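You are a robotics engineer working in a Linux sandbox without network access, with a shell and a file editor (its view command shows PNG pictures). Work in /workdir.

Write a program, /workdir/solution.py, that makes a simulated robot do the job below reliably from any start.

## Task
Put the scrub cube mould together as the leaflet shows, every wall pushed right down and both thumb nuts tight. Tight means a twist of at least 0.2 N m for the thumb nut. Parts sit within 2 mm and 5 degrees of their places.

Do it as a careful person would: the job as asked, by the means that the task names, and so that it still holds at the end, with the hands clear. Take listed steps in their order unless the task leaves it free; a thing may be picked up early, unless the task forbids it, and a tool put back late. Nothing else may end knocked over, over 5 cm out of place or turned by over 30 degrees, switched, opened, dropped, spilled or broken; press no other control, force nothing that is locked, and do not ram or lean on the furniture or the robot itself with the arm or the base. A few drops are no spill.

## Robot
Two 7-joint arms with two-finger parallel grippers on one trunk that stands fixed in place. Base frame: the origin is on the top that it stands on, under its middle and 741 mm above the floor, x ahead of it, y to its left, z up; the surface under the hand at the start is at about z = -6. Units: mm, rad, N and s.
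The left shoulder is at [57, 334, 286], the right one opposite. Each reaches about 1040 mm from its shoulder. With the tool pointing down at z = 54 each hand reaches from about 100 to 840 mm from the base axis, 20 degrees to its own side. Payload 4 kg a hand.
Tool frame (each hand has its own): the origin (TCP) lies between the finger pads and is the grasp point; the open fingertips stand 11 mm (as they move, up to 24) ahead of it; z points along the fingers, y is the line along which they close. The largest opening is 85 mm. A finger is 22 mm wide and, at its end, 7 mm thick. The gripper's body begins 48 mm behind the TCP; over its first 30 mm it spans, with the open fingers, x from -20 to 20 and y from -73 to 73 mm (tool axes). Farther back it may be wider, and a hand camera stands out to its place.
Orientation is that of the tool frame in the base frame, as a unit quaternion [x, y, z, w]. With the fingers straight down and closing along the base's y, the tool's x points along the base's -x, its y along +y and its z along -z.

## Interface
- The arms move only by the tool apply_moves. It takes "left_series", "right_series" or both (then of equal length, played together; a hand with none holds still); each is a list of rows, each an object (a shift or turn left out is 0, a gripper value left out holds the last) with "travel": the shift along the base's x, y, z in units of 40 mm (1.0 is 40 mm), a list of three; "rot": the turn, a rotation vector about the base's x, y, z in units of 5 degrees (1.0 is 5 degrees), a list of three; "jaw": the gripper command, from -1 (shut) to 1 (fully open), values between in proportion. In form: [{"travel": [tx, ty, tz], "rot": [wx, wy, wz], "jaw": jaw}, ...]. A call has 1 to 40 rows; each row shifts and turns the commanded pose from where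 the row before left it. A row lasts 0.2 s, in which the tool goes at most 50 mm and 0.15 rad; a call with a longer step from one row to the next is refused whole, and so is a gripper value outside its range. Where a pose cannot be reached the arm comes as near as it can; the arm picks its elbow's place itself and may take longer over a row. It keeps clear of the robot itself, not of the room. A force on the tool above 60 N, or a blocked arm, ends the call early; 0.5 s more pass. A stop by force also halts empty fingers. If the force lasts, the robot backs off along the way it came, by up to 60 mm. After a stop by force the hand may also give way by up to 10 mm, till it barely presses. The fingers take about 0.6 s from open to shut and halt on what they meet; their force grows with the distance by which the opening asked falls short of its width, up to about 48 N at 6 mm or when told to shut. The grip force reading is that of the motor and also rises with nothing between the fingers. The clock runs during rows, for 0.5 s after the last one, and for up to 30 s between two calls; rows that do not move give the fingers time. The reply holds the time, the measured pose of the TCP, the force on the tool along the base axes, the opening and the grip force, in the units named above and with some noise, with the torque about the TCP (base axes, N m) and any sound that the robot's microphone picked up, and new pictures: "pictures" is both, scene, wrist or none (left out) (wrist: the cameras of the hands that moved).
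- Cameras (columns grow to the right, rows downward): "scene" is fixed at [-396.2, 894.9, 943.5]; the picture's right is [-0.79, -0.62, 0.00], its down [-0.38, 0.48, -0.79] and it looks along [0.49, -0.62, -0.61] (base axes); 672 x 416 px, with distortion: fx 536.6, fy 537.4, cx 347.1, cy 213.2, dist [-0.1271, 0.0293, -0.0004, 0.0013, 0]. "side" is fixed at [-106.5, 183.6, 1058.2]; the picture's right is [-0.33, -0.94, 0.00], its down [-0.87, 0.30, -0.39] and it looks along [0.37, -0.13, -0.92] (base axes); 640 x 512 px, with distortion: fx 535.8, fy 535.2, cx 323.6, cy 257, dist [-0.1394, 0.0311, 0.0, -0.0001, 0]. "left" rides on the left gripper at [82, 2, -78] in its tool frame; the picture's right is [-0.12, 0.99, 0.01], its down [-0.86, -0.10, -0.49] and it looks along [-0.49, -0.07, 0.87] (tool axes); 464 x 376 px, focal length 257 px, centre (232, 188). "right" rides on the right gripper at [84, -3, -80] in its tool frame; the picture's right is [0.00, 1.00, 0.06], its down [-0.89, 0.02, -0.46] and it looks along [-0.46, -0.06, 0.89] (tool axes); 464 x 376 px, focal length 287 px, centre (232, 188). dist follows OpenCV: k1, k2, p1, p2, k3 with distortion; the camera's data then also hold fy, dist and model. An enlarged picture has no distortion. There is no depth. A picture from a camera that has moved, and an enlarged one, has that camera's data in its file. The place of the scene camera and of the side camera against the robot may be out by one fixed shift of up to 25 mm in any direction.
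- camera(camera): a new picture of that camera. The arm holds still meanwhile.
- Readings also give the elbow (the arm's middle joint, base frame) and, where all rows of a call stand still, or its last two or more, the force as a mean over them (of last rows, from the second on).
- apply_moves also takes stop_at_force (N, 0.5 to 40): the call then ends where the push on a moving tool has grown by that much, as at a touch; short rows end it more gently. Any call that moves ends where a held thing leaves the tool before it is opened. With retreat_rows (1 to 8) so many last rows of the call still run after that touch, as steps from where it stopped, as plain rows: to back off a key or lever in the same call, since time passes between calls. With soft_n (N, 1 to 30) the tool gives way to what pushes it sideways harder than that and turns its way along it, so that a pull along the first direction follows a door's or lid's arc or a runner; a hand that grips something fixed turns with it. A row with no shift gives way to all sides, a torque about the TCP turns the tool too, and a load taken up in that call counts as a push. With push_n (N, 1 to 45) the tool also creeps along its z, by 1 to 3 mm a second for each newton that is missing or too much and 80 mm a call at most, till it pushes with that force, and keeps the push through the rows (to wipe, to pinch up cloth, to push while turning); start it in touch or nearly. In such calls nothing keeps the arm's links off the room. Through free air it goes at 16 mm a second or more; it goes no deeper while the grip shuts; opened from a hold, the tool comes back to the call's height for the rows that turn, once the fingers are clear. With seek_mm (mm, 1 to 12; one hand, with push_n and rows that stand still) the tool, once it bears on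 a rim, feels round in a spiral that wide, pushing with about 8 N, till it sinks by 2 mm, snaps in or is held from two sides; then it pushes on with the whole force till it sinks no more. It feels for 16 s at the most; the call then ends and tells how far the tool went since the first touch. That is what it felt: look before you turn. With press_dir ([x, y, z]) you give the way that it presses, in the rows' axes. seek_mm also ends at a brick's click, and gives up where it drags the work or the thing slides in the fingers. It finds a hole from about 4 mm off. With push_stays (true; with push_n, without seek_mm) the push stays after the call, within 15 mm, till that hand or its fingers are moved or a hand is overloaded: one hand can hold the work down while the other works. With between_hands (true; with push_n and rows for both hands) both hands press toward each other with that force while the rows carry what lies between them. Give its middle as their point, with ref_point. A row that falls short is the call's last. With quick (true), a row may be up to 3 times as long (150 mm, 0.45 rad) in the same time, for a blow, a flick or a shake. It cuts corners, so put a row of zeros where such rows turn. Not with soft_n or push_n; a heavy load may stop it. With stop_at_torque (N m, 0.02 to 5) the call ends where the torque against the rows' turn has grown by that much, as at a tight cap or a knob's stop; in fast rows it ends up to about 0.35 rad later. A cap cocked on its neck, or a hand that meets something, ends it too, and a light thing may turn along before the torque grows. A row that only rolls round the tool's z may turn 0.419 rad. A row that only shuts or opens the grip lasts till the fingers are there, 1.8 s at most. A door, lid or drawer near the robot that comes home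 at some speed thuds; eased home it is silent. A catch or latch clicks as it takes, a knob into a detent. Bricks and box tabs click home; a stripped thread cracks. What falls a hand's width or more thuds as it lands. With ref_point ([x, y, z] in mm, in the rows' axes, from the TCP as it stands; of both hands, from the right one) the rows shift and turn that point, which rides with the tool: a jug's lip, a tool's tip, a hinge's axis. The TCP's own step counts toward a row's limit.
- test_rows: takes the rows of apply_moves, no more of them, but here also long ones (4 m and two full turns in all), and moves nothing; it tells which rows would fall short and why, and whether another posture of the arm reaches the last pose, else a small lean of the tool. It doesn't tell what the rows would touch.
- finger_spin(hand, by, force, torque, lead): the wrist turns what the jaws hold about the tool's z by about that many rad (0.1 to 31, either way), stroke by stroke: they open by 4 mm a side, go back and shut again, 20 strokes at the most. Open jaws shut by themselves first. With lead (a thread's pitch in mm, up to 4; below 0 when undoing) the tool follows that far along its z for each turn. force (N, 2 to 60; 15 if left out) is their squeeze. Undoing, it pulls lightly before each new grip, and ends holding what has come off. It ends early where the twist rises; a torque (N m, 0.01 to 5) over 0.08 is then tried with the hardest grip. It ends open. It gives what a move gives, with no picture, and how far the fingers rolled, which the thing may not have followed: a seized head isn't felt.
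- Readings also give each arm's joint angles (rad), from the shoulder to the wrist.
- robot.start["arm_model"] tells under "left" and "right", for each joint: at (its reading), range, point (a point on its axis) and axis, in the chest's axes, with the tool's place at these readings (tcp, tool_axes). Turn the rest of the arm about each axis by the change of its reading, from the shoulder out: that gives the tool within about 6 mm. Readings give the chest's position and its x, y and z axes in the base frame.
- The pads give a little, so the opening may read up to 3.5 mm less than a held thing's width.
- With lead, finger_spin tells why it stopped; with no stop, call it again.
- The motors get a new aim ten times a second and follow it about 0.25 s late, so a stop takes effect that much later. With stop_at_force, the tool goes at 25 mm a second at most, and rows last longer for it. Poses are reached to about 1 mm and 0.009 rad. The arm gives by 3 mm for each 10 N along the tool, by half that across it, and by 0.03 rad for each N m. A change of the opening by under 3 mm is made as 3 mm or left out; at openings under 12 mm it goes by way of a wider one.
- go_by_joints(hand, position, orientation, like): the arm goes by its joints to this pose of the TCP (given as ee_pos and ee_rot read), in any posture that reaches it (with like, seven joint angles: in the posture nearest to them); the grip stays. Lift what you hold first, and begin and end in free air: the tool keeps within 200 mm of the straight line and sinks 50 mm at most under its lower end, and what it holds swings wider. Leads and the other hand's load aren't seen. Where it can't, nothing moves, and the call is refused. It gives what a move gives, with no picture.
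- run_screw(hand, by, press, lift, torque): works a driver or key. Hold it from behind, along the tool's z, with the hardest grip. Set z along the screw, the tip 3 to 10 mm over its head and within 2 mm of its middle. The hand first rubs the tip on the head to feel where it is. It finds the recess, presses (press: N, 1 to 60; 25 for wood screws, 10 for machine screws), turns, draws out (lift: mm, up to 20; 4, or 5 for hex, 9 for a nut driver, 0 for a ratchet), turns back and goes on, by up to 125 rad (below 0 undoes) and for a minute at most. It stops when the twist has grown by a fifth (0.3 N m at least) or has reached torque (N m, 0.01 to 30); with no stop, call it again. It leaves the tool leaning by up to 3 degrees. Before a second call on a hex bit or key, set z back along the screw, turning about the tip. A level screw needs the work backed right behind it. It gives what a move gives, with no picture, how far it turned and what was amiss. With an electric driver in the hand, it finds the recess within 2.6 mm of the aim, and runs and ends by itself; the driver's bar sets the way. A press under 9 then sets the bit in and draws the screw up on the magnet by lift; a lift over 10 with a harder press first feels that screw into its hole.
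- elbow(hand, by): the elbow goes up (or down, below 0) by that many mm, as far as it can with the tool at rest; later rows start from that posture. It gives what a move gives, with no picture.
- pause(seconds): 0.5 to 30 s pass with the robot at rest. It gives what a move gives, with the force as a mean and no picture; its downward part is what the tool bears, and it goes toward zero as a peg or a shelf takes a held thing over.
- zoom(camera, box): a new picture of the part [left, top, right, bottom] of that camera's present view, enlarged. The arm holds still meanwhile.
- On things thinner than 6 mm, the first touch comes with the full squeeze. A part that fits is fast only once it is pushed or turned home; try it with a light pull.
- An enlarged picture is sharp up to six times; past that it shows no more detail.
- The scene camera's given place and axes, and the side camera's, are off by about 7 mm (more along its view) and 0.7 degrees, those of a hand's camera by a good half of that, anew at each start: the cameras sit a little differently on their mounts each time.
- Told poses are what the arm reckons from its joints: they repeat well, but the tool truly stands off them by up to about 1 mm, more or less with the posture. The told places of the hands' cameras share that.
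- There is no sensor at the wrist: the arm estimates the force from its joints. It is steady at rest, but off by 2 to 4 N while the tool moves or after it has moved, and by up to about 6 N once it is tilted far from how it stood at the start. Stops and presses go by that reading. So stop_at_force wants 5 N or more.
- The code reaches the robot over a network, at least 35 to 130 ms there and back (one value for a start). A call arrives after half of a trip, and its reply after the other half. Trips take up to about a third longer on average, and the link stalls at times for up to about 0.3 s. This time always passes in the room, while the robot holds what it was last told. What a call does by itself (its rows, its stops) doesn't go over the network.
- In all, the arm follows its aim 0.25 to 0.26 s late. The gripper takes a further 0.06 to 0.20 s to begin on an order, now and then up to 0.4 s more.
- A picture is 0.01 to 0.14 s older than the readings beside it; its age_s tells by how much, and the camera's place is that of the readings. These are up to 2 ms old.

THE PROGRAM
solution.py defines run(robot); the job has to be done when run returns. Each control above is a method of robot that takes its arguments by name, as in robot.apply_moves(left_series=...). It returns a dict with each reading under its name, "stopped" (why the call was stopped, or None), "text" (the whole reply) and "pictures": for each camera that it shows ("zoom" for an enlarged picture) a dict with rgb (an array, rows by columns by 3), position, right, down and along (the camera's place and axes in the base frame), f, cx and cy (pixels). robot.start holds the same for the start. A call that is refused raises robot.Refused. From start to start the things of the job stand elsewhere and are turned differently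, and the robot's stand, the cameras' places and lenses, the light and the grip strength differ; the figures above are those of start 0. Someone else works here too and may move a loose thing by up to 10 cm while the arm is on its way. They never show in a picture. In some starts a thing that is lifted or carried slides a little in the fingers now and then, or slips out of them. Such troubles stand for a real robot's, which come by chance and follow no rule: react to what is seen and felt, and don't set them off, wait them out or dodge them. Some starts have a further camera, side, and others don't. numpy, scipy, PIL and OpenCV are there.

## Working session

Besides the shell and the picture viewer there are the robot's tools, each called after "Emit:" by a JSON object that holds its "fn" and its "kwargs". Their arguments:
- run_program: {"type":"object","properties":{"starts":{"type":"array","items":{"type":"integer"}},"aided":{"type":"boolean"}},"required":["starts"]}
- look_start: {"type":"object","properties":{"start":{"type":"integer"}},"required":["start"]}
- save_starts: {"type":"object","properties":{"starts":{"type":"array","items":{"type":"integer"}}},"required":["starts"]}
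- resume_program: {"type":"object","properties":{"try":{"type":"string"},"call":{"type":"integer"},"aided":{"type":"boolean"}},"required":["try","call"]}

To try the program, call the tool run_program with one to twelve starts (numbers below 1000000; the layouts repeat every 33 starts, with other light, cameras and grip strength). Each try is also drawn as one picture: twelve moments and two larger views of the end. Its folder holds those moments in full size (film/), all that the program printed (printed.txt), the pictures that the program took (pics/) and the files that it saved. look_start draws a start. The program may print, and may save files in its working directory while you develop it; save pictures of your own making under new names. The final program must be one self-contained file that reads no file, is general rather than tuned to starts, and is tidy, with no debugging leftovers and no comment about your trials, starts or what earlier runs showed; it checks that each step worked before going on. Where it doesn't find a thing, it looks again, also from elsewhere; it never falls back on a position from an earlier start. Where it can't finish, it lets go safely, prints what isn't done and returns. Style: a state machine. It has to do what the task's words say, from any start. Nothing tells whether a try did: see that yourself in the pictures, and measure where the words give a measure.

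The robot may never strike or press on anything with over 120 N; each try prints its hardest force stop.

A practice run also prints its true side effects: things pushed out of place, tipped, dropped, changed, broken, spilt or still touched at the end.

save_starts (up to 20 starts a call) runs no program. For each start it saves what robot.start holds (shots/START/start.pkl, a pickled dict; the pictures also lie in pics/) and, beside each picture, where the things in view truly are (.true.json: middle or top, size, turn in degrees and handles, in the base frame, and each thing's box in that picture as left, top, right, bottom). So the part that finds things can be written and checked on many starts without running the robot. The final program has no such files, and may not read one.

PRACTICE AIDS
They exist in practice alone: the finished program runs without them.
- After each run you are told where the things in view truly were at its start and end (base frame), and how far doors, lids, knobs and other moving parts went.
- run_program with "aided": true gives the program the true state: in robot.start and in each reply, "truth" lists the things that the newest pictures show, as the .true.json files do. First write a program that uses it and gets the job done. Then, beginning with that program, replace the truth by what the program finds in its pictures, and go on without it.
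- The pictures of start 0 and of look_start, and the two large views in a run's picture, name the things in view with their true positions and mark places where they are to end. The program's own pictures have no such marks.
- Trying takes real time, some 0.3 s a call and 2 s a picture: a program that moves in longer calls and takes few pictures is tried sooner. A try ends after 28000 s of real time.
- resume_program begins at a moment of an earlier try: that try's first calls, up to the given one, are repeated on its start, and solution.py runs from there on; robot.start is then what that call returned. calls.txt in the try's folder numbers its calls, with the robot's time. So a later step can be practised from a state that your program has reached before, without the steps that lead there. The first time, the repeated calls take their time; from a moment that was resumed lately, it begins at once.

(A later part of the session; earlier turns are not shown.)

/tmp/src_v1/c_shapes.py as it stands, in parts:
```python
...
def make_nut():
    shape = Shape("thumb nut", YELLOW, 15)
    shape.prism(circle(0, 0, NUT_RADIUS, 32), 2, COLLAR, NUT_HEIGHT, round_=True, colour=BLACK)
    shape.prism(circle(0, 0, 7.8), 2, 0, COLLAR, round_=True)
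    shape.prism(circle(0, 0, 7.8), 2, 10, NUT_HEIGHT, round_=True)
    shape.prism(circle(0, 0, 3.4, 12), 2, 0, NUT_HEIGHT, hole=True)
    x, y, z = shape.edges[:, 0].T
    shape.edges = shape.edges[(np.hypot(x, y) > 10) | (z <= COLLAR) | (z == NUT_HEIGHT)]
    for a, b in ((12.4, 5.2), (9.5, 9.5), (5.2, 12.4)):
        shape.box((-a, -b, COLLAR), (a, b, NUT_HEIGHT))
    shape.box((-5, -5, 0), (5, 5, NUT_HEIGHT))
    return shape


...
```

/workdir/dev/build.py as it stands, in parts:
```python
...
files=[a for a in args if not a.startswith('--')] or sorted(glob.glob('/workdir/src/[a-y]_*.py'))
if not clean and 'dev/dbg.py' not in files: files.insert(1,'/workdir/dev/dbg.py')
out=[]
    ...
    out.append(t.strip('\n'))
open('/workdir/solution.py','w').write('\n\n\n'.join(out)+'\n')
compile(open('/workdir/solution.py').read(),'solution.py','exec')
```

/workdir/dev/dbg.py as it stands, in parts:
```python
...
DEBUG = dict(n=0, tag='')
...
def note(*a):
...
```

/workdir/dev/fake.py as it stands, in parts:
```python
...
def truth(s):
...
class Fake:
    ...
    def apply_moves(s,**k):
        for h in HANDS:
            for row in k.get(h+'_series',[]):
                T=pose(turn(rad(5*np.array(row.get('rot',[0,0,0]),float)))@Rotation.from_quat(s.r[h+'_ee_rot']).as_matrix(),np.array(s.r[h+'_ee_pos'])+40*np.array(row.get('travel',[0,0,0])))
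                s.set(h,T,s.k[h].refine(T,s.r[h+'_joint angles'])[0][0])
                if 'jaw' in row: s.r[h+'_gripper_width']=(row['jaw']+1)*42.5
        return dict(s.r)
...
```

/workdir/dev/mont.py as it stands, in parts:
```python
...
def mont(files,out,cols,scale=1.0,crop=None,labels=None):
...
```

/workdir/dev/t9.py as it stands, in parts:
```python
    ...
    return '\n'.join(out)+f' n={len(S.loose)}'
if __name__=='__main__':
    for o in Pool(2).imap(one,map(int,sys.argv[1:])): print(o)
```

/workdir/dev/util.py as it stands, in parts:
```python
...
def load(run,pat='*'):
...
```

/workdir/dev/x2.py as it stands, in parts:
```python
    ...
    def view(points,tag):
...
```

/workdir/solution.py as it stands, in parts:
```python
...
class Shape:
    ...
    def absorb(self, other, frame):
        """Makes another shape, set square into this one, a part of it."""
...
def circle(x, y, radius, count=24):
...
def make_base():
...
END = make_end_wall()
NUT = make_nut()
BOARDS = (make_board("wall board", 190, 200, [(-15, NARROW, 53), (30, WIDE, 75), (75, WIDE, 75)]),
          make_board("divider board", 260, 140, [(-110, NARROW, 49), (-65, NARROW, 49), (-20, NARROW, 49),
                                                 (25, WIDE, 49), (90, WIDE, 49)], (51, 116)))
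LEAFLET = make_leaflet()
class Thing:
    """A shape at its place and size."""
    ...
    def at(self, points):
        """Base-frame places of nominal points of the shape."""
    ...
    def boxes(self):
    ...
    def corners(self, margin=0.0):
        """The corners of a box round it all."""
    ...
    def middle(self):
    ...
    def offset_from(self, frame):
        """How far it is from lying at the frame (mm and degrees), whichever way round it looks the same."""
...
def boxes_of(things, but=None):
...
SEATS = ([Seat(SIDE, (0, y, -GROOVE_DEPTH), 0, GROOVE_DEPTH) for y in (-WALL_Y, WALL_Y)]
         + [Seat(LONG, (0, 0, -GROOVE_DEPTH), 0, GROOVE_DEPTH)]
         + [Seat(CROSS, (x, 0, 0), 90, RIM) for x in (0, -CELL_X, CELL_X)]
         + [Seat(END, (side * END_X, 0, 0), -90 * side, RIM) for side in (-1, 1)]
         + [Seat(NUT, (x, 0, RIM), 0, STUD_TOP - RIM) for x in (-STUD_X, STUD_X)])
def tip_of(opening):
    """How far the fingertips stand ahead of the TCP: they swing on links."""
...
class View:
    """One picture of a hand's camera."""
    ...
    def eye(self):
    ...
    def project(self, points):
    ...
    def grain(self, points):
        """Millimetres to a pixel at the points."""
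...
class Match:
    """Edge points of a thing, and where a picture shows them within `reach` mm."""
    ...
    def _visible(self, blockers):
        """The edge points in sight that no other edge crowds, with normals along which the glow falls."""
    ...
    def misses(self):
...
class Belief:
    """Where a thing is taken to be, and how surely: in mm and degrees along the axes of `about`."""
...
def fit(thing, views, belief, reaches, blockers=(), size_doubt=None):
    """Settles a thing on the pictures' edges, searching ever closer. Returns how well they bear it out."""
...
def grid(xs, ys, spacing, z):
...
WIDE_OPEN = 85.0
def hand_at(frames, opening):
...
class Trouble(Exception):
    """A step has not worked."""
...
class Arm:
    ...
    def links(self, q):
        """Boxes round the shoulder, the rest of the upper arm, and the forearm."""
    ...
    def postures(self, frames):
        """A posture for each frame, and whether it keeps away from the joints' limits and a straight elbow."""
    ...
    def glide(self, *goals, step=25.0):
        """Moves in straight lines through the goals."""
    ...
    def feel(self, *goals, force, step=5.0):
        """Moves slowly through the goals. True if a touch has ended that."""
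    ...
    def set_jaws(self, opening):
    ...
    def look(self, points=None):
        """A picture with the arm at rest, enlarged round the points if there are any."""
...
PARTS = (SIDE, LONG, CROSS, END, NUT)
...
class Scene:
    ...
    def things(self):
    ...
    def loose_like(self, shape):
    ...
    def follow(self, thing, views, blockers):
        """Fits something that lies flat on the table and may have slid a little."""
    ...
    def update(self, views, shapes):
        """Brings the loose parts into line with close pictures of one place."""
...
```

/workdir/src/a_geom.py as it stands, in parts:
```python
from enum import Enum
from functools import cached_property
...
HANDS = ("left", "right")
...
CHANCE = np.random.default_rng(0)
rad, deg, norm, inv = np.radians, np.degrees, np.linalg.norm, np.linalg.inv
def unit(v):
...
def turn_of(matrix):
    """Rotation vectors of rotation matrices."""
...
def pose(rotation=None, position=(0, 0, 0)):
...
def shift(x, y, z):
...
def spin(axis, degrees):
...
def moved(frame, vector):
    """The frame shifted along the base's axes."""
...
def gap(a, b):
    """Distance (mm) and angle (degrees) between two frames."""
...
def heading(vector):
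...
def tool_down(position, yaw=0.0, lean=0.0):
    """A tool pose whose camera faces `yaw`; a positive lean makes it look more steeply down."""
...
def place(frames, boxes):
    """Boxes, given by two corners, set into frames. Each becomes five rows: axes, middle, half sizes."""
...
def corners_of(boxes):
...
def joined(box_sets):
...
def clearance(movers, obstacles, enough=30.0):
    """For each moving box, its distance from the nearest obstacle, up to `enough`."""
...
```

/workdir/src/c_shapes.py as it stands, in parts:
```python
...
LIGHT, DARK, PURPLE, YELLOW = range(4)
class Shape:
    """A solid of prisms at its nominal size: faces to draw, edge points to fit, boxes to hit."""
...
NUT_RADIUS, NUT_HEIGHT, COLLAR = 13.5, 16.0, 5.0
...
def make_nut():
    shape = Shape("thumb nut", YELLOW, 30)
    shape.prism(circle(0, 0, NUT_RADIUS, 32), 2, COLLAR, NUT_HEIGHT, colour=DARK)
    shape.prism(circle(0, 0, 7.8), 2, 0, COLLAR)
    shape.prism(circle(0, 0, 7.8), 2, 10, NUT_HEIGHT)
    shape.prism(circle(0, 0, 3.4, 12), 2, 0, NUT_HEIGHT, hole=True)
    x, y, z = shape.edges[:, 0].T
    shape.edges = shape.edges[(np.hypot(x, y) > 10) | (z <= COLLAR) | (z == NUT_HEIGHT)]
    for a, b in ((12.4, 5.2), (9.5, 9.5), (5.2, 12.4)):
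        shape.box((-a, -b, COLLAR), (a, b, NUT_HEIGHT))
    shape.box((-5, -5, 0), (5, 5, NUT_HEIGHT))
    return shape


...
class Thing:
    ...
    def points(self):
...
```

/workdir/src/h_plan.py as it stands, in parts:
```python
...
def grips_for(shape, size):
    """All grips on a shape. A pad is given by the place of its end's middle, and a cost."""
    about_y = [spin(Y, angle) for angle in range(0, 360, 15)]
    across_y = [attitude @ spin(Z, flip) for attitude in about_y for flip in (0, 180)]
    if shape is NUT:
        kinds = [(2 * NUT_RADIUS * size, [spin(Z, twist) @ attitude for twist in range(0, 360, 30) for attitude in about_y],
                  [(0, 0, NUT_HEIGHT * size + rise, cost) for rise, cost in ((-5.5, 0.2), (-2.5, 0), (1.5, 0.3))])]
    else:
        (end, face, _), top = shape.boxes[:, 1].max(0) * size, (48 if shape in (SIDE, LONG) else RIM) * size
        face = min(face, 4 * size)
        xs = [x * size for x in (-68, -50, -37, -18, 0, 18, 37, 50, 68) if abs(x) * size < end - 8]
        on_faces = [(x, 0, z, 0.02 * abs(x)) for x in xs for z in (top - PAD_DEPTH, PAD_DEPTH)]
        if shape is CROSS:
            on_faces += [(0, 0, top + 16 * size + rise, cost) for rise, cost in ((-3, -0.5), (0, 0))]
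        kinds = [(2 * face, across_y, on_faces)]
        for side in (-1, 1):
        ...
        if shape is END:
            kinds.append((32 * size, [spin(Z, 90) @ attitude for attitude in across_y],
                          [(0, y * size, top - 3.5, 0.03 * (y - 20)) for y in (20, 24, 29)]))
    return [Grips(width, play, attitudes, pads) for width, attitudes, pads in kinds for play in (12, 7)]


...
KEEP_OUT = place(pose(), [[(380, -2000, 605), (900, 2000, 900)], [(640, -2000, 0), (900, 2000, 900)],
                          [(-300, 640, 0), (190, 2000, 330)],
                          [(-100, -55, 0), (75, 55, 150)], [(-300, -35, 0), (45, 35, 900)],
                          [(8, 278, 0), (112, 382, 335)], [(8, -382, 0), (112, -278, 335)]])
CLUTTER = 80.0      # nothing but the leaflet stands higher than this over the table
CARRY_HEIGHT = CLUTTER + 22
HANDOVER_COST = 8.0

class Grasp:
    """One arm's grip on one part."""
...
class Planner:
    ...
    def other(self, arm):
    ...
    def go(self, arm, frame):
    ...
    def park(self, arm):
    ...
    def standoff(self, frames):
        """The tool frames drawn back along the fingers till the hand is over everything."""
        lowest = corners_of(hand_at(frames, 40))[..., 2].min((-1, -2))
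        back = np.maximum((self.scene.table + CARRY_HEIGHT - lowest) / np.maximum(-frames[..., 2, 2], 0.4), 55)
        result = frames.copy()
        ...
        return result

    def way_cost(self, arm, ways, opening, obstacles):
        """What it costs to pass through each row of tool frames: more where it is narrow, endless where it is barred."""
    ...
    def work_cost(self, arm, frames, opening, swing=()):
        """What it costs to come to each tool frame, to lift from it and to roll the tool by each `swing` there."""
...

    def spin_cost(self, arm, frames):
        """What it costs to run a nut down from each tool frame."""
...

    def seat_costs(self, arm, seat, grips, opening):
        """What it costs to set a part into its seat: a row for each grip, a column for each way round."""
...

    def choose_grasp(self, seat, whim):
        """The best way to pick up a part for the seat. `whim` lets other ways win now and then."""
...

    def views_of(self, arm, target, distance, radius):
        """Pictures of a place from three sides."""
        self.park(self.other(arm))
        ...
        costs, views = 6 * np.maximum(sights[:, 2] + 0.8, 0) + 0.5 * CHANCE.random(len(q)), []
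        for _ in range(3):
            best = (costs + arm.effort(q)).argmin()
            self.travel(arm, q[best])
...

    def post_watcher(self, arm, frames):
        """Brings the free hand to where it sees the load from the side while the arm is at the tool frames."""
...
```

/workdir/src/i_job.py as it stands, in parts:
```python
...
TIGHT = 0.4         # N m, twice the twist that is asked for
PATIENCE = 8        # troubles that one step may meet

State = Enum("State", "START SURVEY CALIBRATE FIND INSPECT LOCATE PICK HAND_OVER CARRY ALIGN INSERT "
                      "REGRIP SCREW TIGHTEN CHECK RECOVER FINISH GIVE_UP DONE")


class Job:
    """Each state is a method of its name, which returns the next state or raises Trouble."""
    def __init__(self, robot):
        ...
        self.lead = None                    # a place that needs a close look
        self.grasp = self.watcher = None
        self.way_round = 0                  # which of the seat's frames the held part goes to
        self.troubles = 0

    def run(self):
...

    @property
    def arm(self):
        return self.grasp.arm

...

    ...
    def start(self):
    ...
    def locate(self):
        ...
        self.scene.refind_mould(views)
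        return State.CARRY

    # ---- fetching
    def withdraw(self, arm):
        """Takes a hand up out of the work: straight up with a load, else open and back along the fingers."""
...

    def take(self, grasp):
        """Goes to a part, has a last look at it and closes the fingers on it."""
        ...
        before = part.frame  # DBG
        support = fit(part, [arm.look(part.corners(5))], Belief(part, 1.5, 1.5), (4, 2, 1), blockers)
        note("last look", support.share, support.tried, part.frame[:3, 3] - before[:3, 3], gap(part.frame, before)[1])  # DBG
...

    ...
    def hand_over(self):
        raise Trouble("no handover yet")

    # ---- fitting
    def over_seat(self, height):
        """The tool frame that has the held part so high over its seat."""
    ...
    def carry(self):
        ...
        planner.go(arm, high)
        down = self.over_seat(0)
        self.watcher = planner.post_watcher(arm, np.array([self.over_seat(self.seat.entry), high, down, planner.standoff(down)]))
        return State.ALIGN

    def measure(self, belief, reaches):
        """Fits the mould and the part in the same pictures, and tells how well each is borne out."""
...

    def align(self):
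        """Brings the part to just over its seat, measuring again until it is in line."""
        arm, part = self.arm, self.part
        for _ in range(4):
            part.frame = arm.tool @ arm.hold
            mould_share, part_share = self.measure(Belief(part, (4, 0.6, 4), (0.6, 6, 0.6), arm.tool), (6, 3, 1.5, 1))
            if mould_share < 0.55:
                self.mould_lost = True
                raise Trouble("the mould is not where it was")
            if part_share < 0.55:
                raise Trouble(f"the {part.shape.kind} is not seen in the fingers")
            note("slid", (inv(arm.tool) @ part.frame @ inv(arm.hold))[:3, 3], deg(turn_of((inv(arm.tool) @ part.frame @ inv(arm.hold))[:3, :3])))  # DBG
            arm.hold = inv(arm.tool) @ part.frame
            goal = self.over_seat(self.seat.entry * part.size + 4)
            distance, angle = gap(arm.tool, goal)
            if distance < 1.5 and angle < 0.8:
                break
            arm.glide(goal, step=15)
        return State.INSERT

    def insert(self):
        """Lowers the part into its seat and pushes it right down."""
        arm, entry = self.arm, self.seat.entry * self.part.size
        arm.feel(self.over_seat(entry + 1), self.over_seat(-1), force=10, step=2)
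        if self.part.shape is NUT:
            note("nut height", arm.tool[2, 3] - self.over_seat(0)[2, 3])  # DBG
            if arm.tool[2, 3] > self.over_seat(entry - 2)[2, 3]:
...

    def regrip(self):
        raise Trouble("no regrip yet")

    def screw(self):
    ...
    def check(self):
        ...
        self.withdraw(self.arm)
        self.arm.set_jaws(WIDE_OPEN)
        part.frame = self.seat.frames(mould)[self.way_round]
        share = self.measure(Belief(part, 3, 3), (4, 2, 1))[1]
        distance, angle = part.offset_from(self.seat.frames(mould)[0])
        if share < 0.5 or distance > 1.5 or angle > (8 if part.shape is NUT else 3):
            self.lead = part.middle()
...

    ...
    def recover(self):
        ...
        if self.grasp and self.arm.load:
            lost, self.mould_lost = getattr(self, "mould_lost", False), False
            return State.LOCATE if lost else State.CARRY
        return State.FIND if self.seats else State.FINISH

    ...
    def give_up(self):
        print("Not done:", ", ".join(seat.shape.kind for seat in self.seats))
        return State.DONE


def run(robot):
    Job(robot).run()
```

```bash
cd /workdir && python - <<'EOF'
p='src/h_plan.py'; s=open(p).read()
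a=s.index("    def post_watcher")
s=s[:a].rstrip()+"\n"
s=s.replace("0.4), 55)","0.4), STANDOFF)").replace("HANDOVER_COST = 8.0","STANDOFF = 60.0\nHANDOVER_COST = 8.0")
s=s.replace('''    def views_of(''','''    def choose_handover(self, held, seat, whim):
        """The other arm's grasp on a held part, and the part's frame in the air for the handover."""
        giver, taker, part = held.arm, self.other(held.arm), held.part
        grip, options = inv(giver.hold), []
        hand = joined([hand_at(grip, giver.opening), *hand_at([grip, grip @ shift(0, 0, -30)], held.opening)])
        body = Thing(part.shape, pose(), part.size).boxes()
        for grips in grips_for(part.shape, part.size):
            way = np.concatenate([hand_at(grips.frames @ shift(0, 0, -back), opening) for back, opening in
                                  ((0, grips.width + 7), (0, grips.opening), (20, grips.opening), (STANDOFF - 10, WIDE_OPEN))], 1)
            room = np.minimum(clearance(way, hand, 20).min(1), 4 * clearance(way, body, 6).min(1))
            costs = grips.costs + np.where(room > 1, 20 / np.maximum(room, 1), np.inf) + whim * CHANCE.random(len(room))
            onward = self.seat_costs(taker, seat, grips.frames[np.isfinite(costs)], grips.opening)
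            costs[np.isfinite(costs)] += onward.min(1, initial=2 * HANDOVER_COST)
            options += [Grasp(costs[i], taker, part, grips, i) for i in np.argsort(costs)[:6] if costs[i] < np.inf]
        for grasp in sorted(options, key=lambda option: option.cost):
            frame = self.meeting_frame({giver: grip, taker: grasp.grip})
            if frame is not None:
                return grasp, frame
        raise Trouble(f"the {part.shape.kind} cannot be handed over")

    def meeting_frame(self, grips):
        """A frame in the air at which both arms can hold a part by their grips, or None."""
        frames = np.tile(np.eye(4), (3000, 1, 1))
        frames[:, :3, :3] = Rotation.from_quat(CHANCE.normal(size=(len(frames), 4))).as_matrix()
        frames[:, :3, 3] = CHANCE.uniform((260, -80, 150), (340, 80, 240), (len(frames), 3))
        costs = frames[:, 2, 3] / 200
        for arm, grip in grips.items():
            costs += 3 * norm((frames @ grip)[:, :3, 2] - unit(np.array([0, -arm.side, -1.0])), axis=1) ** 2
        frames = frames[np.argsort(costs)[:200]]
        good, bodies = True, []
        for arm, grip in grips.items():
            ways = np.stack([frames @ grip, frames @ grip @ shift(0, 0, -STANDOFF)], 1)
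            obstacles = self.obstacles(arm, self.rests[self.other(arm)], CLUTTER)
            obstacles[:, 4] += 20
            good &= np.isfinite(self.way_cost(arm, ways, WIDE_OPEN, obstacles))
            bodies.append(arm.links(arm.postures(ways[:, 0])[0]))
        return next((frames[i] for i in np.nonzero(good)[0] if clearance(bodies[0][i], bodies[1][i]).min() >= 30), None)

    def views_of(''')
s=s.replace('''    def views_of(self, arm, target, distance, radius):
        """Pictures of a place from three sides."""''','''    def views_of(self, arm, target, distance, radius, count=3):
        """Pictures of a place from several sides."""''').replace("        for _ in range(3):\n            best","        for _ in range(count):\n            best")
open(p,'w').write(s)

p='src/i_job.py'; s=open(p).read()
s=s.replace("self.grasp = self.watcher = None","self.grasp = None                   # the last grasp that was tried")
s=s.replace('''        down = self.over_seat(0)
        self.watcher = planner.post_watcher(arm, np.array([self.over_seat(self.seat.entry), high, down, planner.standoff(down)]))
''','')
a=s.index("    def measure"); b=s.index("    def insert")
s=s[:a]+'''    def align(self):
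        """Brings the part to just over its seat, fitting it and the mould in one picture until they are in line."""
        scene, arm, part = self.scene, self.arm, self.part
        for _ in range(4):
            part.frame = arm.tool @ arm.hold
            seated = Thing(part.shape, self.seat.frames(scene.mould)[0], part.size)
            views = [arm.look(np.concatenate([part.corners(8), seated.corners(30)]))]
            mould_share = scene.follow(scene.mould, views, [part.boxes()]).share
            support = fit(part, views, Belief(part, (4, 0.6, 4), (0.6, 6, 0.6), arm.tool), (6, 3, 1.5, 1))
            e, g = inv(self.seat.frames(scene.mould)[self.way_round]) @ part.frame, inv(arm.tool) @ part.frame @ inv(arm.hold)  # DBG
            note("align", mould_share, support.share, support.tried, "off", e[:3, 3].round(1), deg(turn_of(e[:3, :3])).round(1), "slid", g[:3, 3].round(1), deg(turn_of(g[:3, :3])).round(1), "mould", scene.mould.frame[:3, 3].round(1))  # DBG
            if mould_share < 0.55:
                return State.LOCATE
            if support.share < 0.5:
                raise Trouble(f"the {part.shape.kind} is not seen in the fingers")
            arm.hold = inv(arm.tool) @ part.frame
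            goal = self.over_seat(self.seat.entry * part.size + 4)
            distance, angle = gap(arm.tool, goal)
            if distance < 1.5 and angle < 0.8:
                break
            arm.glide(goal, step=15)
        return State.INSERT

'''+s[b:]
s=s.replace('''        raise Trouble("no handover yet")
''','''        """Passes the part to the other hand, in a grip that suits its seat."""
        held = self.grasp
        grasp, frame = self.planner.choose_handover(held, self.seat, 0.3 * self.troubles)
        note("handover", grasp.cost, grasp.grip[:3, 3], grasp.grip[:3, 2], grasp.opening, frame[:3, 3], (frame @ grasp.grip)[:3, 2])  # DBG
        self.planner.park(grasp.arm)
        self.planner.go(held.arm, frame @ inv(held.arm.hold))
        held.part.frame = held.arm.tool @ held.arm.hold
        self.take(grasp, 4)
        self.grasp, held.arm.load = grasp, None
        held.arm.set_jaws(held.opening)
        held.arm.glide(held.arm.tool @ shift(0, 0, -STANDOFF), step=12)
        return State.CARRY
''')
s=s.replace("def take(self, grasp):","def take(self, grasp, doubt=1.5):").replace("Belief(part, 1.5, 1.5), (4, 2, 1)","Belief(part, doubt, doubt), (2 + doubt, 3, 2, 1)")
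s=s.replace('''        raise Trouble("no regrip yet")
''','''        """Leaves the nut on its stud and takes it again from straight above."""
        nut, grips = self.part, grips_for(NUT, self.part.size)[0]
        seat = self.seat.frames(self.scene.mould)[0]
        nut.frame = moved(seat, (nut.frame[2, 3] - seat[2, 3]) * Z)
        self.arm.load = None
        self.withdraw(self.arm)
        costs = np.array([grips.costs + self.planner.spin_cost(arm, nut.frame @ grips.frames) for arm in self.arms])
        if costs.min() == np.inf:
            raise Trouble("no hand has room to turn the nut")
        hand, index = np.unravel_index(costs.argmin(), costs.shape)
        self.grasp = Grasp(costs.min(), self.arms[hand], nut, grips, index)
        self.planner.park(self.planner.other(self.arm))
        self.take(self.grasp, 3)
        return State.SCREW
''')
s=s.replace('''            note("nut height"''','''            self.part.frame = arm.tool @ arm.hold
            note("nut height"''')
a=s.index("        self.arm.set_jaws(WIDE_OPEN)\n        part.frame = self.seat"); b=s.index("        if share < 0.5 or")
s=s[:a]+'''        part.frame = self.seat.frames(mould)[0]
        views = self.planner.views_of(self.arm, part.middle(), 240, norm(np.ptp(part.corners(), axis=0)) / 2 + 30, 2)
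        self.scene.follow(mould, views, [part.boxes()])
        part.frame = self.seat.frames(mould)[0]
        share = fit(part, views, Belief(part, 3, 3), (3, 2, 1), [mould.boxes()]).share
        distance, angle = part.offset_from(self.seat.frames(mould)[0])
        note("check", part.shape.kind, share, (inv(self.seat.frames(mould)[0]) @ part.frame)[:3, 3].round(1), angle, "mould", mould.frame[:3, 3].round(1), heading(mould.frame[:3, 0]))  # DBG
'''+s[b:]
s=s.replace('''        self.troubles = 0
        return State.FIND if''','''        self.visits.clear()
        return State.FIND if''')
s=s.replace('''            lost, self.mould_lost = getattr(self, "mould_lost", False), False
            return State.LOCATE if lost else State.CARRY
''','''            return State.CARRY
''')
a=s.index("        self.troubles = 0\n"); b=s.index("    @property\n    def arm")
s=s[:a]+'''        self.visits = Counter()             # how often each state has been entered in this step

    def run(self, state=State.START):
        while state is not State.DONE:
            checkpoint(self, state)  # DBG
            self.visits[state] += 1
            if state in DETOURS and self.visits[state] > PATIENCE:
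                state = State.GIVE_UP
            try:
                state = getattr(self, state.name.lower())()
            except Trouble as trouble:
                print(f"{state.name.lower()}: {trouble}")
                note("TROUBLE", trouble)  # DBG
                state = State.DONE if state is State.GIVE_UP else State.RECOVER

    @property
    def troubles(self):
        return self.visits[State.RECOVER]

'''+s[b:]
s=s.replace('''FINISH GIVE_UP DONE")
''','''FINISH GIVE_UP DONE")
DETOURS = (State.RECOVER, State.LOCATE, State.HAND_OVER)
''').replace("# troubles that one step may meet","# how often one step may take the same detour")
s=s.replace('''        print("Not done:", ", ".join(seat.shape.kind for seat in self.seats))
''','''        """Says what is left, and sets down on free table what a hand still holds."""
        print("Not done:", ", ".join(seat.shape.kind for seat in self.seats) or "parking the hands")
        for arm in self.arms:
            if arm.load:
                self.planner.park(self.planner.other(arm))
                down = self.planner.free_place(arm)
                self.planner.go(arm, moved(down, CARRY_HEIGHT * Z))
                arm.feel(moved(down, -5 * Z), force=8)
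                arm.load = None
            self.withdraw(arm)
''')
s=s.replace("    Job(robot).run()","    if RESUME:  # DBG\n        return resume(robot)  # DBG\n    Job(robot).run()")
open(p,'w').write(s)

p='src/h_plan.py'; s=open(p).read()
s=s.replace('''    def views_of(''','''    def free_place(self, arm):
        """The tool frame that has the arm's load resting on a free part of the table."""
        frames = np.array([tool_down(spot, yaw) for spot in grid((180, 400), (-200, 400), 25, 0) for yaw in (0, 90, 180, 270)])
        loads = place(frames @ arm.hold, arm.load.shape.boxes * arm.load.size)
        rise = self.scene.table - min(corners_of(loads)[..., 2].min(), -tip_of(arm.opening)) + 1
        frames[:, 2, 3] += rise
        loads[:, :, 3, 2] += rise
        room = clearance(loads, joined([KEEP_OUT, boxes_of(self.scene.things())]), 60).min(1)
        return frames[(self.work_cost(arm, frames, arm.opening + 12) - room).argmin()]

    def views_of(''')
open(p,'w').write(s)
p='src/a_geom.py'; s=open(p).read()
s=s.replace("from enum import","from collections import Counter\nfrom enum import"); open(p,'w').write(s)

s=open('dev/dbg.py').read()
s+='''RESUME = None
import io, base64, zlib
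def _named():
    g = globals()
    d = {k: v for k, v in g.items() if isinstance(v, (type, Shape))}
    d.update({f'seat{i}': v for i, v in enumerate(SEATS)}); d.update({f'board{i}': v for i, v in enumerate(BOARDS)})
    d.update({'state' + v.name: v for v in State})
    return d
def checkpoint(job, state):
    note(state.name); DEBUG['tag'] = state.name.lower().replace('_', '')
    ids = {id(v): k for k, v in _named().items()}; ids[id(job.link.robot)] = 'robot'; ids[id(job.overview)] = 'list'
    ids[id(job.link.readings.get('pictures'))] = 'list'
    f = io.BytesIO(); p = pickle.Pickler(f); p.persistent_id = lambda o: ids.get(id(o)) if o is not None else None
    p.dump((job, state, CHANCE.bit_generator.state))
    open(f"job_{DEBUG.get('calls', 0):04d}_{state.name}.z", 'wb').write(zlib.compress(f.getvalue()))
def thaw(data, robot):
    names = _named(); names['robot'] = robot
    u = pickle.Unpickler(io.BytesIO(zlib.decompress(data))); u.persistent_load = lambda k: [] if k == 'list' else names[k]
    job, state, CHANCE.bit_generator.state = u.load()
    return job, state
def resume(robot):
    job, state = thaw(base64.b64decode(RESUME), robot)
    note('resumed', job.link.readings['clock'], robot.start.get('clock'))
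    job.run(state)
'''
open('dev/dbg.py','w').write(s)
s=open('dev/build.py').read()
s=s.replace("open('/workdir/solution.py','w')","""for a in args:
    if a.startswith('--resume='):
        import base64; out=[t.replace('RESUME = None','RESUME = '+repr(base64.b64encode(open(glob.glob('/workdir/runs/'+a[9:]+'*')[0],'rb').read()))) for t in out]
open('/workdir/solution.py','w')""")
open('dev/build.py','w').write(s)
EOF
cat > dev/sol.py <<'EOF'
"""from sol import * : the debug build's names, with notes going to the screen."""
import sys,os,glob,subprocess,time; os.environ['OMP_NUM_THREADS']='1'
sys.path[:0]=['/workdir/dev','/tmp/solbuild']; os.makedirs('/tmp/solbuild',exist_ok=True)
open('/tmp/solbuild/solmod.py','w').write('\n\n'.join(''.join(l for l in open(f) if not l.rstrip().endswith('# DEV')) for f in ['/workdir/src/a_geom.py','/workdir/dev/dbg.py']+sorted(glob.glob('/workdir/src/[b-y]_*.py'))))
import solmod; from solmod import *; from mont import mont
solmod.note=lambda *a:print(*[round(float(v),2) if isinstance(v,(float,np.floating)) else v for v in a])
def job_at(run,call,state=''):
    f=[f for f in sorted(glob.glob(f'/workdir/runs/{run}/job_*{state}.z')) if int(f.split('job_')[1][:4])<=call][-1]
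    return thaw(open(f,'rb').read(),None)[0]
def pic(run,i): return pickle.load(open(glob.glob(f'/workdir/runs/{run}/r{i:03d}_*.pkl')[0],'rb'))
def view_at(run,i,job):
    d=pic(run,i); return View(d['pic'],job.arms[HANDS.index(d['hand'])].camera,d['last'][d['hand']+'_gripper_width'])
def bgr(run,i): return np.ascontiguousarray(pic(run,i)['pic']['rgb'][...,::-1])
def overlay(view,things,blockers=(),scale=2):
    im=cv2.resize(np.clip(view.image[...,::-1],0,255).astype(np.uint8),None,fx=scale,fy=scale,interpolation=cv2.INTER_CUBIC)
    def dot(u,c): cv2.circle(im,tuple(np.round(((u+.5)*scale-.5)*16).astype(int).tolist()),20,c,-1,cv2.LINE_AA,4)
    for t in things:
        b=[*blockers,boxes_of(things,t)]; m=Match(t,view,1,b)
        for u in m._visible(b)[1]: dot(u,(0,0,255))
        for u,e in zip(view.project(t.at(m.model)),m.misses()):
            if abs(e)<max(.8,.3/view.grain(t.middle())): dot(u,(0,255,0))
    return im
EOF
cat > dev/t10.py <<'EOF'
from sol import *
from fake import Fake,truth
from multiprocessing import Pool
def one(n):
    J=Job(Fake(n)); S=J.scene; T=truth(n); get=lambda k:[t for t in T if t['name']==k]
    if not get('mould base'): return f'{n} no base'
    t=get('mould base')[0]; s=S.size=t['size'][0]/230; S.table=t['foot_top_z'][0]
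    S.mould=Thing(make_base(),shift(*t['centre'][:2],S.table+20*s)@spin(Z,t['yaw']),s)
    for t in get('mould leaflet'): S.leaflet=Thing(LEAFLET,shift(*t['centre'][:2],S.table)@spin(Z,t['yaw'])@shift(0,-96,0)@spin(X,62),1)
    def th(sh,t,dy=0):
        r=t['tilt'] if t['tilt']>70 or sh is not END else -t['tilt']; c=Thing(sh,spin(Z,t['yaw']+dy)@spin(X,r),s); c.frame=moved(c.frame,t['centre']-c.middle()); return c
    S.boards=[th(b,t,90*(b is BOARDS[0])) for b in BOARDS for t in get(b.kind)]
    S.loose=[th(sh,t) for sh in PARTS for t in get(sh.kind)]; o=[]; t0=time.time()
    for seat in SEATS:
        if S.loose_like(seat.shape):
            g=J.planner.choose_grasp(seat,0)
            o.append(f'{g.arm.name[0]}{g.cost-20:.1f}' if g else 'NONE')
            if g: S.loose.remove(g.part)
        else: o.append('-')
        if seat.shape is NUT:
            f=shift(0,0,6)@seat.frames(S.mould)[0]@grips_for(NUT,s)[0].frames; o[-1]+='('+''.join(a.name[0] for a in J.arms if np.isfinite(J.planner.spin_cost(a,f)).any())+')'
        S.mould.shape.absorb(seat.shape,seat.local)
    return f'{n} '+' '.join(o)+f' {time.time()-t0:.0f}s'
for o in Pool(2).imap(one,map(int,sys.argv[1:])): print(o)
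EOF
export OMP_NUM_THREADS=1; time python dev/t10.py $(seq 0 32); head -5 runs/010_start9/calls.txt | cut -c1-150; sed -n 176,178p runs/010_start9/calls.txt | cut -c1-150
```

```text
0 l0.7 l0.7 l0.7 l0.5 l0.5 l0.5 l1.0 NONE r1.0(lr) l4.3(lr) 5s
1 l0.7 l0.9 l0.9 l0.3 l0.3 l0.3 l0.9 r8.5 r4.2(lr) l5.2(r) 4s
2 l0.7 l0.9 l0.9 l0.5 l0.5 l0.5 NONE NONE r4.3(r) l5.3(lr) 4s
3 l0.7 l0.7 l0.7 r2.0 r2.0 r2.0 r1.4 NONE r0.8(lr) l4.4() 4s
4 l0.7 l0.9 r0.9 l0.2 l0.2 l0.2 l0.8 l1.5 r4.1(lr) l5.0(r) 4s
5 l0.7 r0.7 r0.7 l0.3 r0.8 r1.9 r1.3 r10.3 r0.8(lr) r11.7(l) 4s
6 r0.7 l0.7 r0.7 l0.7 l0.7 r0.7 r1.4 NONE r0.8(lr) r4.2(lr) 5s
7 l0.7 l0.7 r0.9 l0.3 l0.3 l0.3 l1.3 r4.2 r1.1(lr) l4.3(lr) 4s
8 l0.7 l0.9 l0.7 l0.2 r0.8 r0.6 r1.2 l2.7 r0.7(lr) r0.7(lr) 6s
9 l0.7 r0.9 r0.9 l0.3 l0.3 l0.3 r1.3 l11.1 r0.8(lr) r9.4(lr) 4s
10 l0.7 l0.7 r0.7 l0.4 r2.0 r2.0 l3.1 r1.4 r3.8() r4.4(lr) 4s
11 l0.7 l1.0 l0.9 l0.3 l0.3 l0.3 l2.8 l8.6 r3.8() l4.2(lr) 4s
12 l0.7 l0.9 r0.7 l0.4 r0.8 r0.8 r1.3 r3.5 r0.8(lr) r0.8(lr) 5s
13 l0.7 l0.9 l0.9 l0.3 l0.3 l0.3 r3.9 NONE l4.2(lr) r4.2() 4s
14 l0.7 l0.9 r0.9 l0.3 l0.3 l0.3 l0.9 r8.3 r0.8(lr) r4.2(lr) 5s
15 r0.7 l0.7 r0.7 l0.2 r0.6 r0.6 r0.8 l2.7 r0.7(lr) r3.9(lr) 5s
16 l0.7 l2.6 r0.9 l0.3 l0.3 l0.3 l1.3 l1.3 r4.2(r) l5.2(lr) 4s
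17 l0.7 r1.4 r0.9 l0.4 l0.4 l0.4 l1.3 l4.2 r4.3(r) l4.3(lr) 4s
18 l0.7 l0.7 r0.7 r0.9 r8.4 r2.0 r2.8 NONE r0.8(lr) r5.7(l) 4s
19 l0.7 l0.9 r0.9 l0.2 l0.2 l0.2 l8.3 NONE r4.7() l5.1(lr) 4s
20 l0.7 r0.9 r0.7 l0.2 l0.2 l0.2 l1.2 r9.4 r4.2(r) r4.2(lr) 4s
21 l0.7 l0.7 r0.7 l0.4 l0.4 r0.9 r1.0 l1.4 r0.7(lr) r0.7(lr) 6s
22 l0.7 l0.7 r0.7 l0.8 r2.0 r2.0 r2.1 r4.3 r0.8(lr) r4.3(lr) 5s
23 r0.7 l0.7 r0.7 l0.2 l0.2 r0.5 r0.9 l11.2 r4.2() r4.2(lr) 4s
24 r2.2 r0.7 r0.7 l0.3 l0.3 l1.6 l1.3 r2.9 l1.3(lr) r4.2(lr) 4s
25 l0.7 l0.9 r0.7 l0.3 l0.3 l0.3 l2.8 NONE r4.2() r0.8(lr) 5s
26 l0.7 l0.7 r0.7 r8.4 r8.4 r2.0 r8.7 NONE r4.3() r1.0(lr) 4s
27 l0.7 l2.3 r0.7 l0.7 l0.7 l1.9 r2.8 r3.9 r3.8() r4.2(lr) 5s
28 l0.9 l0.7 l0.7 l0.2 l0.2 r0.5 r11.5 NONE r0.7(lr) r0.7(lr) 6s
29 l0.7 l0.9 l0.7 l0.4 l0.4 l0.4 l1.4 r2.3 r0.8(lr) l4.3(lr) 5s
30 l0.7 l0.7 l0.7 l0.5 l0.5 l0.5 l1.0 NONE l3.9(lr) l3.9(lr) 5s
31 l0.7 r0.7 r0.7 l0.3 l0.3 l0.3 l1.3 l2.1 r4.2(lr) r5.6(lr) 4s
32 l0.7 l1.1 r0.9 l0.2 l0.2 l0.2 l1.2 r3.7 r4.2(lr) l5.1(r) 4s
1 1.5 s apply_moves
2 3.5 s apply_moves
3 8.2 s go_by_joints
4 12.3 s go_by_joints
5 15.4 s go_by_joints
176 389.4 s apply_moves
177 391.1 s go_by_joints
178 392.7 s pause
real	1m14.976s
user	2m24.275s
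sys	0m1.346s
```

```bash
cd /workdir && python - <<'EOF'
s=open('dev/t10.py').read()
s=s.replace("def one(n):","def world(n):").replace("    if not get('mould base'): return f'{n} no base'\n","").replace("; o=[]; t0=time.time()","\n    return J\ndef one(n):\n    J=world(n); S=J.scene; s=S.size; o=[]; t0=time.time()").replace("for o in Pool(2)","if __name__=='__main__':\n  for o in Pool(2)")
open('dev/t10.py','w').write(s)
EOF
cat > /tmp/v.py <<'EOF'
import sys; sys.path.insert(0,'/workdir/dev')
from t10 import *
for n in (10,11):
    J=world(n); S=J.scene; F=shift(0,0,6+27)@SEATS[8].frames(S.mould)[0]; print(n,F[:3,3])
    for a in J.arms:
        fr=np.array([tool_down(F[:3,3],y) for y in range(-180,180,30)]); q,g=a.postures(fr); ob=J.planner.obstacles(a,J.planner.rests[J.planner.other(a)])
        print(' ',a.name,g*1,'hand',clearance(hand_at(fr,40),ob).min(1).round(),'links',clearance(a.links(q)[:,1:],ob).min(1).round()[:3],'q7',q[:,6].round(1))
for n in (0,2,3,13):
    J=world(n); S=J.scene; S.loose=S.loose_like(END); p=S.loose[-1]; a=J.arms[1]; g=grips_for(END,S.size)[-1]; fr=p.frame@g.frames[48:96]; ob=J.planner.obstacles(a,J.planner.rests[J.arms[0]])
    print(n,p.middle(),p.frame[2,:3],heading(p.frame[:3,0]),'low',p.points()[:,2].min()-S.table)
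    for i in np.nonzero(fr[:,2,2]<-.6)[0]:
        r=clearance(hand_at(fr[i],g.opening),ob); print('   ',g.frames[48+i][:3,2],round(fr[i,2,2],2),r.min().round(1),r.argmin(),[int(b.postures(fr[i])[1][0]) for b in J.arms],end=';' if i%2==0 else '\n')
EOF
python /tmp/v.py | sed -E 's/ +/ /g'
```

```text
10 [116.21 -84.25 83.09]
 left [1 1 1 1 1 1 1 1 1 1 1 1] hand [ 9. -7. -12. 9. -7. -26. 3. -7. -12. 9. 9. 12.] links [-0. -0. -0.] q7 [-1.4 -2. -2.5 2.7 2.8 2.2 1.7 1.2 0.7 0.1 -0.4 -0.9]
 right [1 1 1 1 1 1 1 1 1 1 1 1] hand [ 9. -7. -12. 9. -7. -26. 3. -7. -12. 9. 9. 12.] links [26. 26. 26.] q7 [-1.3 -0.8 -0.3 0.2 0.8 1.3 1.8 2.3 2.8 2.5 -2.4 -1.9]
11 [125.38 -46.92 85.26]
 left [1 1 1 1 1 1 1 1 1 1 1 1] hand [ 12. 2. -13. -12. -3. -30. -14. -3. -13. -12. -2. 11.] links [10. 10. 10.] q7 [-1.4 -1.9 -2.4 2.7 2.8 2.3 1.7 1.2 0.7 0.2 -0.3 -0.9]
 right [1 1 1 1 1 1 1 1 1 1 1 1] hand [ 12. 2. -13. -12. -3. -30. -14. -3. -13. -12. -2. 11.] links [26. 26. 26.] q7 [-1.3 -0.8 -0.3 0.2 0.8 1.3 1.8 2.3 2.8 2.6 -2.4 -1.9]
0 [ 231. -381. 1.] [ 0. -0.72 0.69] 127.00000000000001 low 0.2155220941399909
 [0. 1. 0.] -0.72 -11.2 10 [1, 1]; [0. 1. 0.] -0.72 -10.2 1 [1, 1]
 [ 0. 0.97 -0.26] -0.87 -8.9 3 [1, 1]; [ 0. 0.97 -0.26] -0.87 -8.9 2 [1, 1]
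 [ 0. 0.87 -0.5 ] -0.97 -4.1 1 [1, 0]; [ 0. 0.87 -0.5 ] -0.97 -4.1 0 [1, 0]
 [ 0. 0.71 -0.71] -1.0 0.1 3 [0, 0]; [ 0. 0.71 -0.71] -1.0 0.1 1 [0, 0]
 [ 0. 0.5 -0.87] -0.96 0.3 1 [0, 0]; [ 0. 0.5 -0.87] -0.96 0.3 0 [0, 0]
 [ 0. 0.26 -0.97] -0.86 -1.4 1 [0, 0]; [ 0. 0.26 -0.97] -0.86 -1.4 0 [0, 0]
 [ 0. 0. -1.] -0.69 -2.1 1 [0, 0]; [ 0. 0. -1.] -0.69 -15.8 10 [0, 0]
2 [ 259. -322. 4.] [ 0. -0.54 0.84] -6.000000000000001 low -0.5980025924730263
 [ 0. 0.97 -0.26] -0.74 -8.9 1 [0, 1]; [ 0. 0.97 -0.26] -0.74 -8.9 0 [0, 1]
 [ 0. 0.87 -0.5 ] -0.89 -8.1 3 [0, 0]; [ 0. 0.87 -0.5 ] -0.89 -8.1 2 [0, 0]
 [ 0. 0.71 -0.71] -0.98 -10.5 3 [0, 0]; [ 0. 0.71 -0.71] -0.98 -10.5 2 [0, 0]
 [ 0. 0.5 -0.87] -1.0 -10.9 3 [1, 0]; [ 0. 0.5 -0.87] -1.0 -10.9 2 [1, 0]
 [ 0. 0.26 -0.97] -0.95 -12.3 3 [1, 0]; [ 0. 0.26 -0.97] -0.95 -12.3 2 [1, 0]
 [ 0. 0. -1.] -0.84 -12.3 3 [1, 1]; [ 0. 0. -1.] -0.84 -12.3 2 [1, 1]
 [-0. -0.26 -0.97] -0.67 -9.6 3 [1, 1]; [-0. -0.26 -0.97] -0.67 -23.1 10 [1, 1]
3 [ 127. -567. 7.] [ 0. -0.54 0.84] -10.999999999999998 low -1.6430636375081176
 [ 0. 0.97 -0.26] -0.74 -8.8 2 [0, 1]; [ 0. 0.97 -0.26] -0.74 -8.8 3 [0, 1]
 [ 0. 0.87 -0.5 ] -0.89 -4.1 3 [0, 1]; [ 0. 0.87 -0.5 ] -0.89 -4.1 2 [0, 1]
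 [ 0. 0.71 -0.71] -0.98 -1.0 0 [0, 1]; [ 0. 0.71 -0.71] -0.98 -1.0 1 [0, 1]
 [ 0. 0.5 -0.87] -1.0 -0.2 0 [0, 0]; [ 0. 0.5 -0.87] -1.0 -0.2 1 [0, 0]
 [ 0. 0.26 -0.97] -0.95 -2.6 0 [0, 0]; [ 0. 0.26 -0.97] -0.95 -2.6 1 [0, 0]
 [ 0. 0. -1.] -0.84 -4.1 0 [0, 0]; [ 0. 0. -1.] -0.84 -4.1 1 [0, 0]
 [-0. -0.26 -0.97] -0.67 -4.7 0 [1, 0]; [-0. -0.26 -0.97] -0.67 -23.7 10 [1, 0]
13 [ 282. -389. -2.] [ 0. -0.68 0.73] 179.0 low -1.2358099943816345
 [0. 1. 0.] -0.68 -27.1 10 [1, 1]; [0. 1. 0.] -0.68 -9.1 3 [1, 1]
 [ 0. 0.97 -0.26] -0.85 -8.5 1 [1, 0]; [ 0. 0.97 -0.26] -0.85 -8.5 0 [1, 0]
 [ 0. 0.87 -0.5 ] -0.96 -3.5 0 [1, 0]; [ 0. 0.87 -0.5 ] -0.96 -3.5 1 [1, 0]
 [ 0. 0.71 -0.71] -1.0 1.0 0 [0, 0]; [ 0. 0.71 -0.71] -1.0 1.0 1 [0, 0]
 [ 0. 0.5 -0.87] -0.97 0.0 0 [0, 1]; [ 0. 0.5 -0.87] -0.97 0.0 0 [0, 1]
 [ 0. 0.26 -0.97] -0.88 -1.8 0 [0, 1]; [ 0. 0.26 -0.97] -0.88 -1.8 0 [0, 1]
 [ 0. 0. -1.] -0.73 -2.7 0 [0, 1]; [ 0. 0. -1.] -0.73 -9.7 10 [0, 1]
```

```bash
cd /workdir && python - <<'EOF'
p='src/h_plan.py'; s=open(p).read()
s=s.replace("[(0, y * size, top - 3.5, 0.03 * (y - 20)) for y in (20, 24, 29)]","[(0, y, top + rise, 0.03 * (y + 2 * rise - 12)) for y in (18, 21, 24, 28) for rise in (-3, 1, 4)]")
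a=s.index("    def spin_cost"); b=s.index("    def seat_costs")
s=s[:a]+'''    def spin_cost(self, arm, frames, stroke=STROKES[-1]):
        """What it costs to turn a nut by strokes round each tool frame."""
        cost = np.where(frames[:, 2, 2] < -0.99, 0.0, np.inf)
        swing = np.array([-1, -2, -1, 1, 2]) * stroke / 4
        cost[cost == 0] = self.work_cost(arm, frames[cost == 0], 2 * NUT_RADIUS * self.scene.size + 8, swing)
        return cost

'''+s[b:]
s=s.replace("HANDOVER_COST = 8.0","HANDOVER_COST = 8.0\nSTROKES = (120, 90, 60, 45)     # degrees by which the wrist turns a nut at a time, as the room allows")
open(p,'w').write(s)
p='src/c_shapes.py'; s=open(p).read()
s=s.replace('Shape("thumb nut", YELLOW, 30)','Shape("thumb nut", YELLOW, 15)'); open(p,'w').write(s)
s=open('dev/t10.py').read()
s=s.replace("""''.join(a.name[0] for a in J.arms if np.isfinite(J.planner.spin_cost(a,f)).any())""","""str(next((k for k in STROKES for a in J.arms if np.isfinite(J.planner.spin_cost(a,f,k)).any()),0))""").replace("' '.join(o)+f' {time.time()-t0:.0f}s'","' '.join(o[3:]).replace('(120)','')").replace("print(o)","print(o,end=' | ')")
open('dev/t10.py','w').write(s)
EOF
python dev/t10.py 0 1 2 3 5 6 9 10 11 13 14 18 19 20 23 25 26 27 28 30
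```

```text
0 l0.5 l0.5 l0.5 l1.0 NONE r1.0 l4.3 | 1 l0.3 l0.3 l0.3 l1.0 r8.6 r4.2 l5.2 | 2 l0.5 l0.5 l0.5 NONE NONE r4.3 l5.3 | 3 r2.0 r2.0 r2.0 r1.3 r9.0 r0.8 l4.4(0) | 5 l0.3 r0.8 r1.9 r1.3 r2.0 r0.8 r11.7 | 6 l0.7 l0.7 r0.7 r1.4 r9.4 r0.8 r4.2 | 9 l0.3 l0.3 l0.3 r1.3 r2.2 r0.8 r9.4 | 10 l0.4 r2.0 r2.0 l2.4 r1.3 r0.8(90) r4.4 | 11 l0.3 l0.3 l0.3 l2.3 l2.6 r0.8(60) l4.2 | 13 l0.3 l0.3 l0.3 r1.9 NONE l4.2 r4.2(0) | 14 l0.3 l0.3 l0.3 l1.0 r8.4 r0.8 r4.2 | 18 r0.9 r8.4 r2.0 r2.0 r2.2 r0.8 r5.7 | 19 l0.2 l0.2 l0.2 l5.4 NONE r4.7(0) l5.1 | 20 l0.2 l0.2 l0.2 l1.3 r2.6 r4.2 r4.2 | 23 l0.2 l0.2 r0.5 r0.9 r2.2 r4.2(60) r4.2 | 25 l0.3 l0.3 l0.3 l2.3 NONE r4.2(0) r0.8 | 26 r8.4 r8.4 r2.0 l3.9 NONE r4.3(0) r1.0 | 27 l0.7 l0.7 l1.9 r1.9 r2.0 r3.8(0) r4.2 | 28 l0.2 l0.2 r0.5 r9.0 r9.4 r0.7 r0.7 | 30 l0.5 l0.5 l0.5 l1.0 r2.0 l3.9 l3.9 | 
```

```bash
cd /workdir && cat > /tmp/v.py <<'EOF'
import sys; sys.path.insert(0,'/workdir/dev')
from t10 import *
for n,k in ((3,9),(13,9),(19,8),(25,8),(26,8),(27,8)):
    J=world(n); S=J.scene; F=shift(0,0,6+27)@SEATS[k].frames(S.mould)[0]; print(n,F[:3,3].round())
    for a in J.arms:
        fr=np.array([tool_down(F[:3,3],y) for y in range(-180,180,20)]); q,g=a.postures(fr); g2=a.postures(shift(0,0,102)@fr)[1]; ob=J.planner.obstacles(a,J.planner.rests[J.planner.other(a)])
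        print(' ',a.name,''.join(map(str,g*1+g2*2)),'links',clearance(a.links(q)[:,1:],ob).min(1).round()[0],end='')
    r=clearance(hand_at(fr,35),ob); print('\n   ',' '.join(f'{a:.0f}:{b}' for a,b in zip(r.min(1),r.argmin(1))))
for n in (0,2,13,19,25,26):
    J=world(n); print(n,[(p.middle().round().tolist(),round(heading(p.frame[:3,0])),round(p.frame[2,2],2)) for p in J.scene.loose_like(END)])
EOF
python /tmp/v.py | sed -E 's/ +/ /g; s/np.float64//g'; python - <<'EOF'
import sys; sys.path.insert(0,'/workdir/dev')
from mont import mont
import cv2,os
ims=[cv2.imread('/workdir/shots/27/pics/000_scene.png')]+[cv2.imread(f'/workdir/shots/{n}/pics/000_side.png')[96:] for n in (13,19,25,26,27,3) if os.path.exists(f'/workdir/shots/{n}/pics/000_side.png')][:1]
mont(ims,'/tmp/m.png',2)
EOF
```

```text
3 [ 151. -242. 88.]
 left 333331333333333333 links -2.0 right 000000000000000000 links 23.0
 -3:11 7:11 11:12 9:11 1:11 -1:11 -10:8 -9:8 -1:8 -9:11 -26:10 -56:10 -40:10 -19:11 -1:9 -10:8 -9:8 -1:8
13 [106. 16. 85.]
 left 333333333333333333 links 3.0 right 333333333333333333 links -1.0
 11:6 -4:6 -21:8 -22:6 -21:6 -21:6 -22:6 -21:8 -25:11 -45:10 -53:10 -26:10 -22:7 -21:7 -21:7 -22:7 -21:8 -9:8
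19 [91. 50. 88.]
 left 333333333333333333 links -7.0 right 333333333333333333 links -16.0
 -4:7 -6:8 -11:8 -16:8 -22:6 -33:6 -36:6 -31:6 -19:6 -29:11 -48:10 -56:10 -30:11 -22:7 -33:7 -36:7 -31:7 -19:7
25 [112. -25. 90.]
 left 333333333333333333 links 3.0 right 333333333333333333 links 9.0
 14:0 -3:8 -16:8 -16:8 -16:8 -16:8 -16:8 -29:10 -47:10 -36:10 -19:11 -16:8 -16:8 -16:8 -16:8 -16:8 -11:8 4:7
26 [ 110. -103. 88.]
 left 333333333333333333 links -6.0 right 222222222222222222 links 21.0
 14:0 -5:8 -3:8 -1:8 14:0 -0:10 -13:10 -19:10 -0:10 14:0 -5:8 -3:8 -1:8 14:0 14:0 14:0 14:0 14:0
27 [110. -48. 83.]
 left 333333333333333333 links -2.0 right 333333333333333333 links 11.0
 9:9 -5:8 -21:8 -23:8 -23:8 -21:8 -12:11 -38:10 -47:10 -13:10 -11:11 -21:8 -23:8 -23:8 -21:8 -9:7 2:7 9:9
0 [([213.0, -258.0, 20.0], 173, (1.0)), ([231.0, -381.0, 1.0], 127, (0.69))]
2 [([165.0, -258.0, 8.0], 168, (0.73)), ([259.0, -322.0, 4.0], -6, (0.84))]
13 [([193.0, -292.0, 6.0], 158, (0.73)), ([282.0, -389.0, -2.0], 179, (0.73))]
19 [([243.0, -269.0, 22.0], -171, (1.0)), ([187.0, -349.0, 7.0], -90, (0.94))]
25 [([302.0, -384.0, 24.0], -166, (1.0)), ([352.0, -453.0, 10.0], 13, (0.94))]
26 [([184.0, -461.0, 25.0], 178, (1.0)), ([153.0, -530.0, 12.0], -5, (0.93))]
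```

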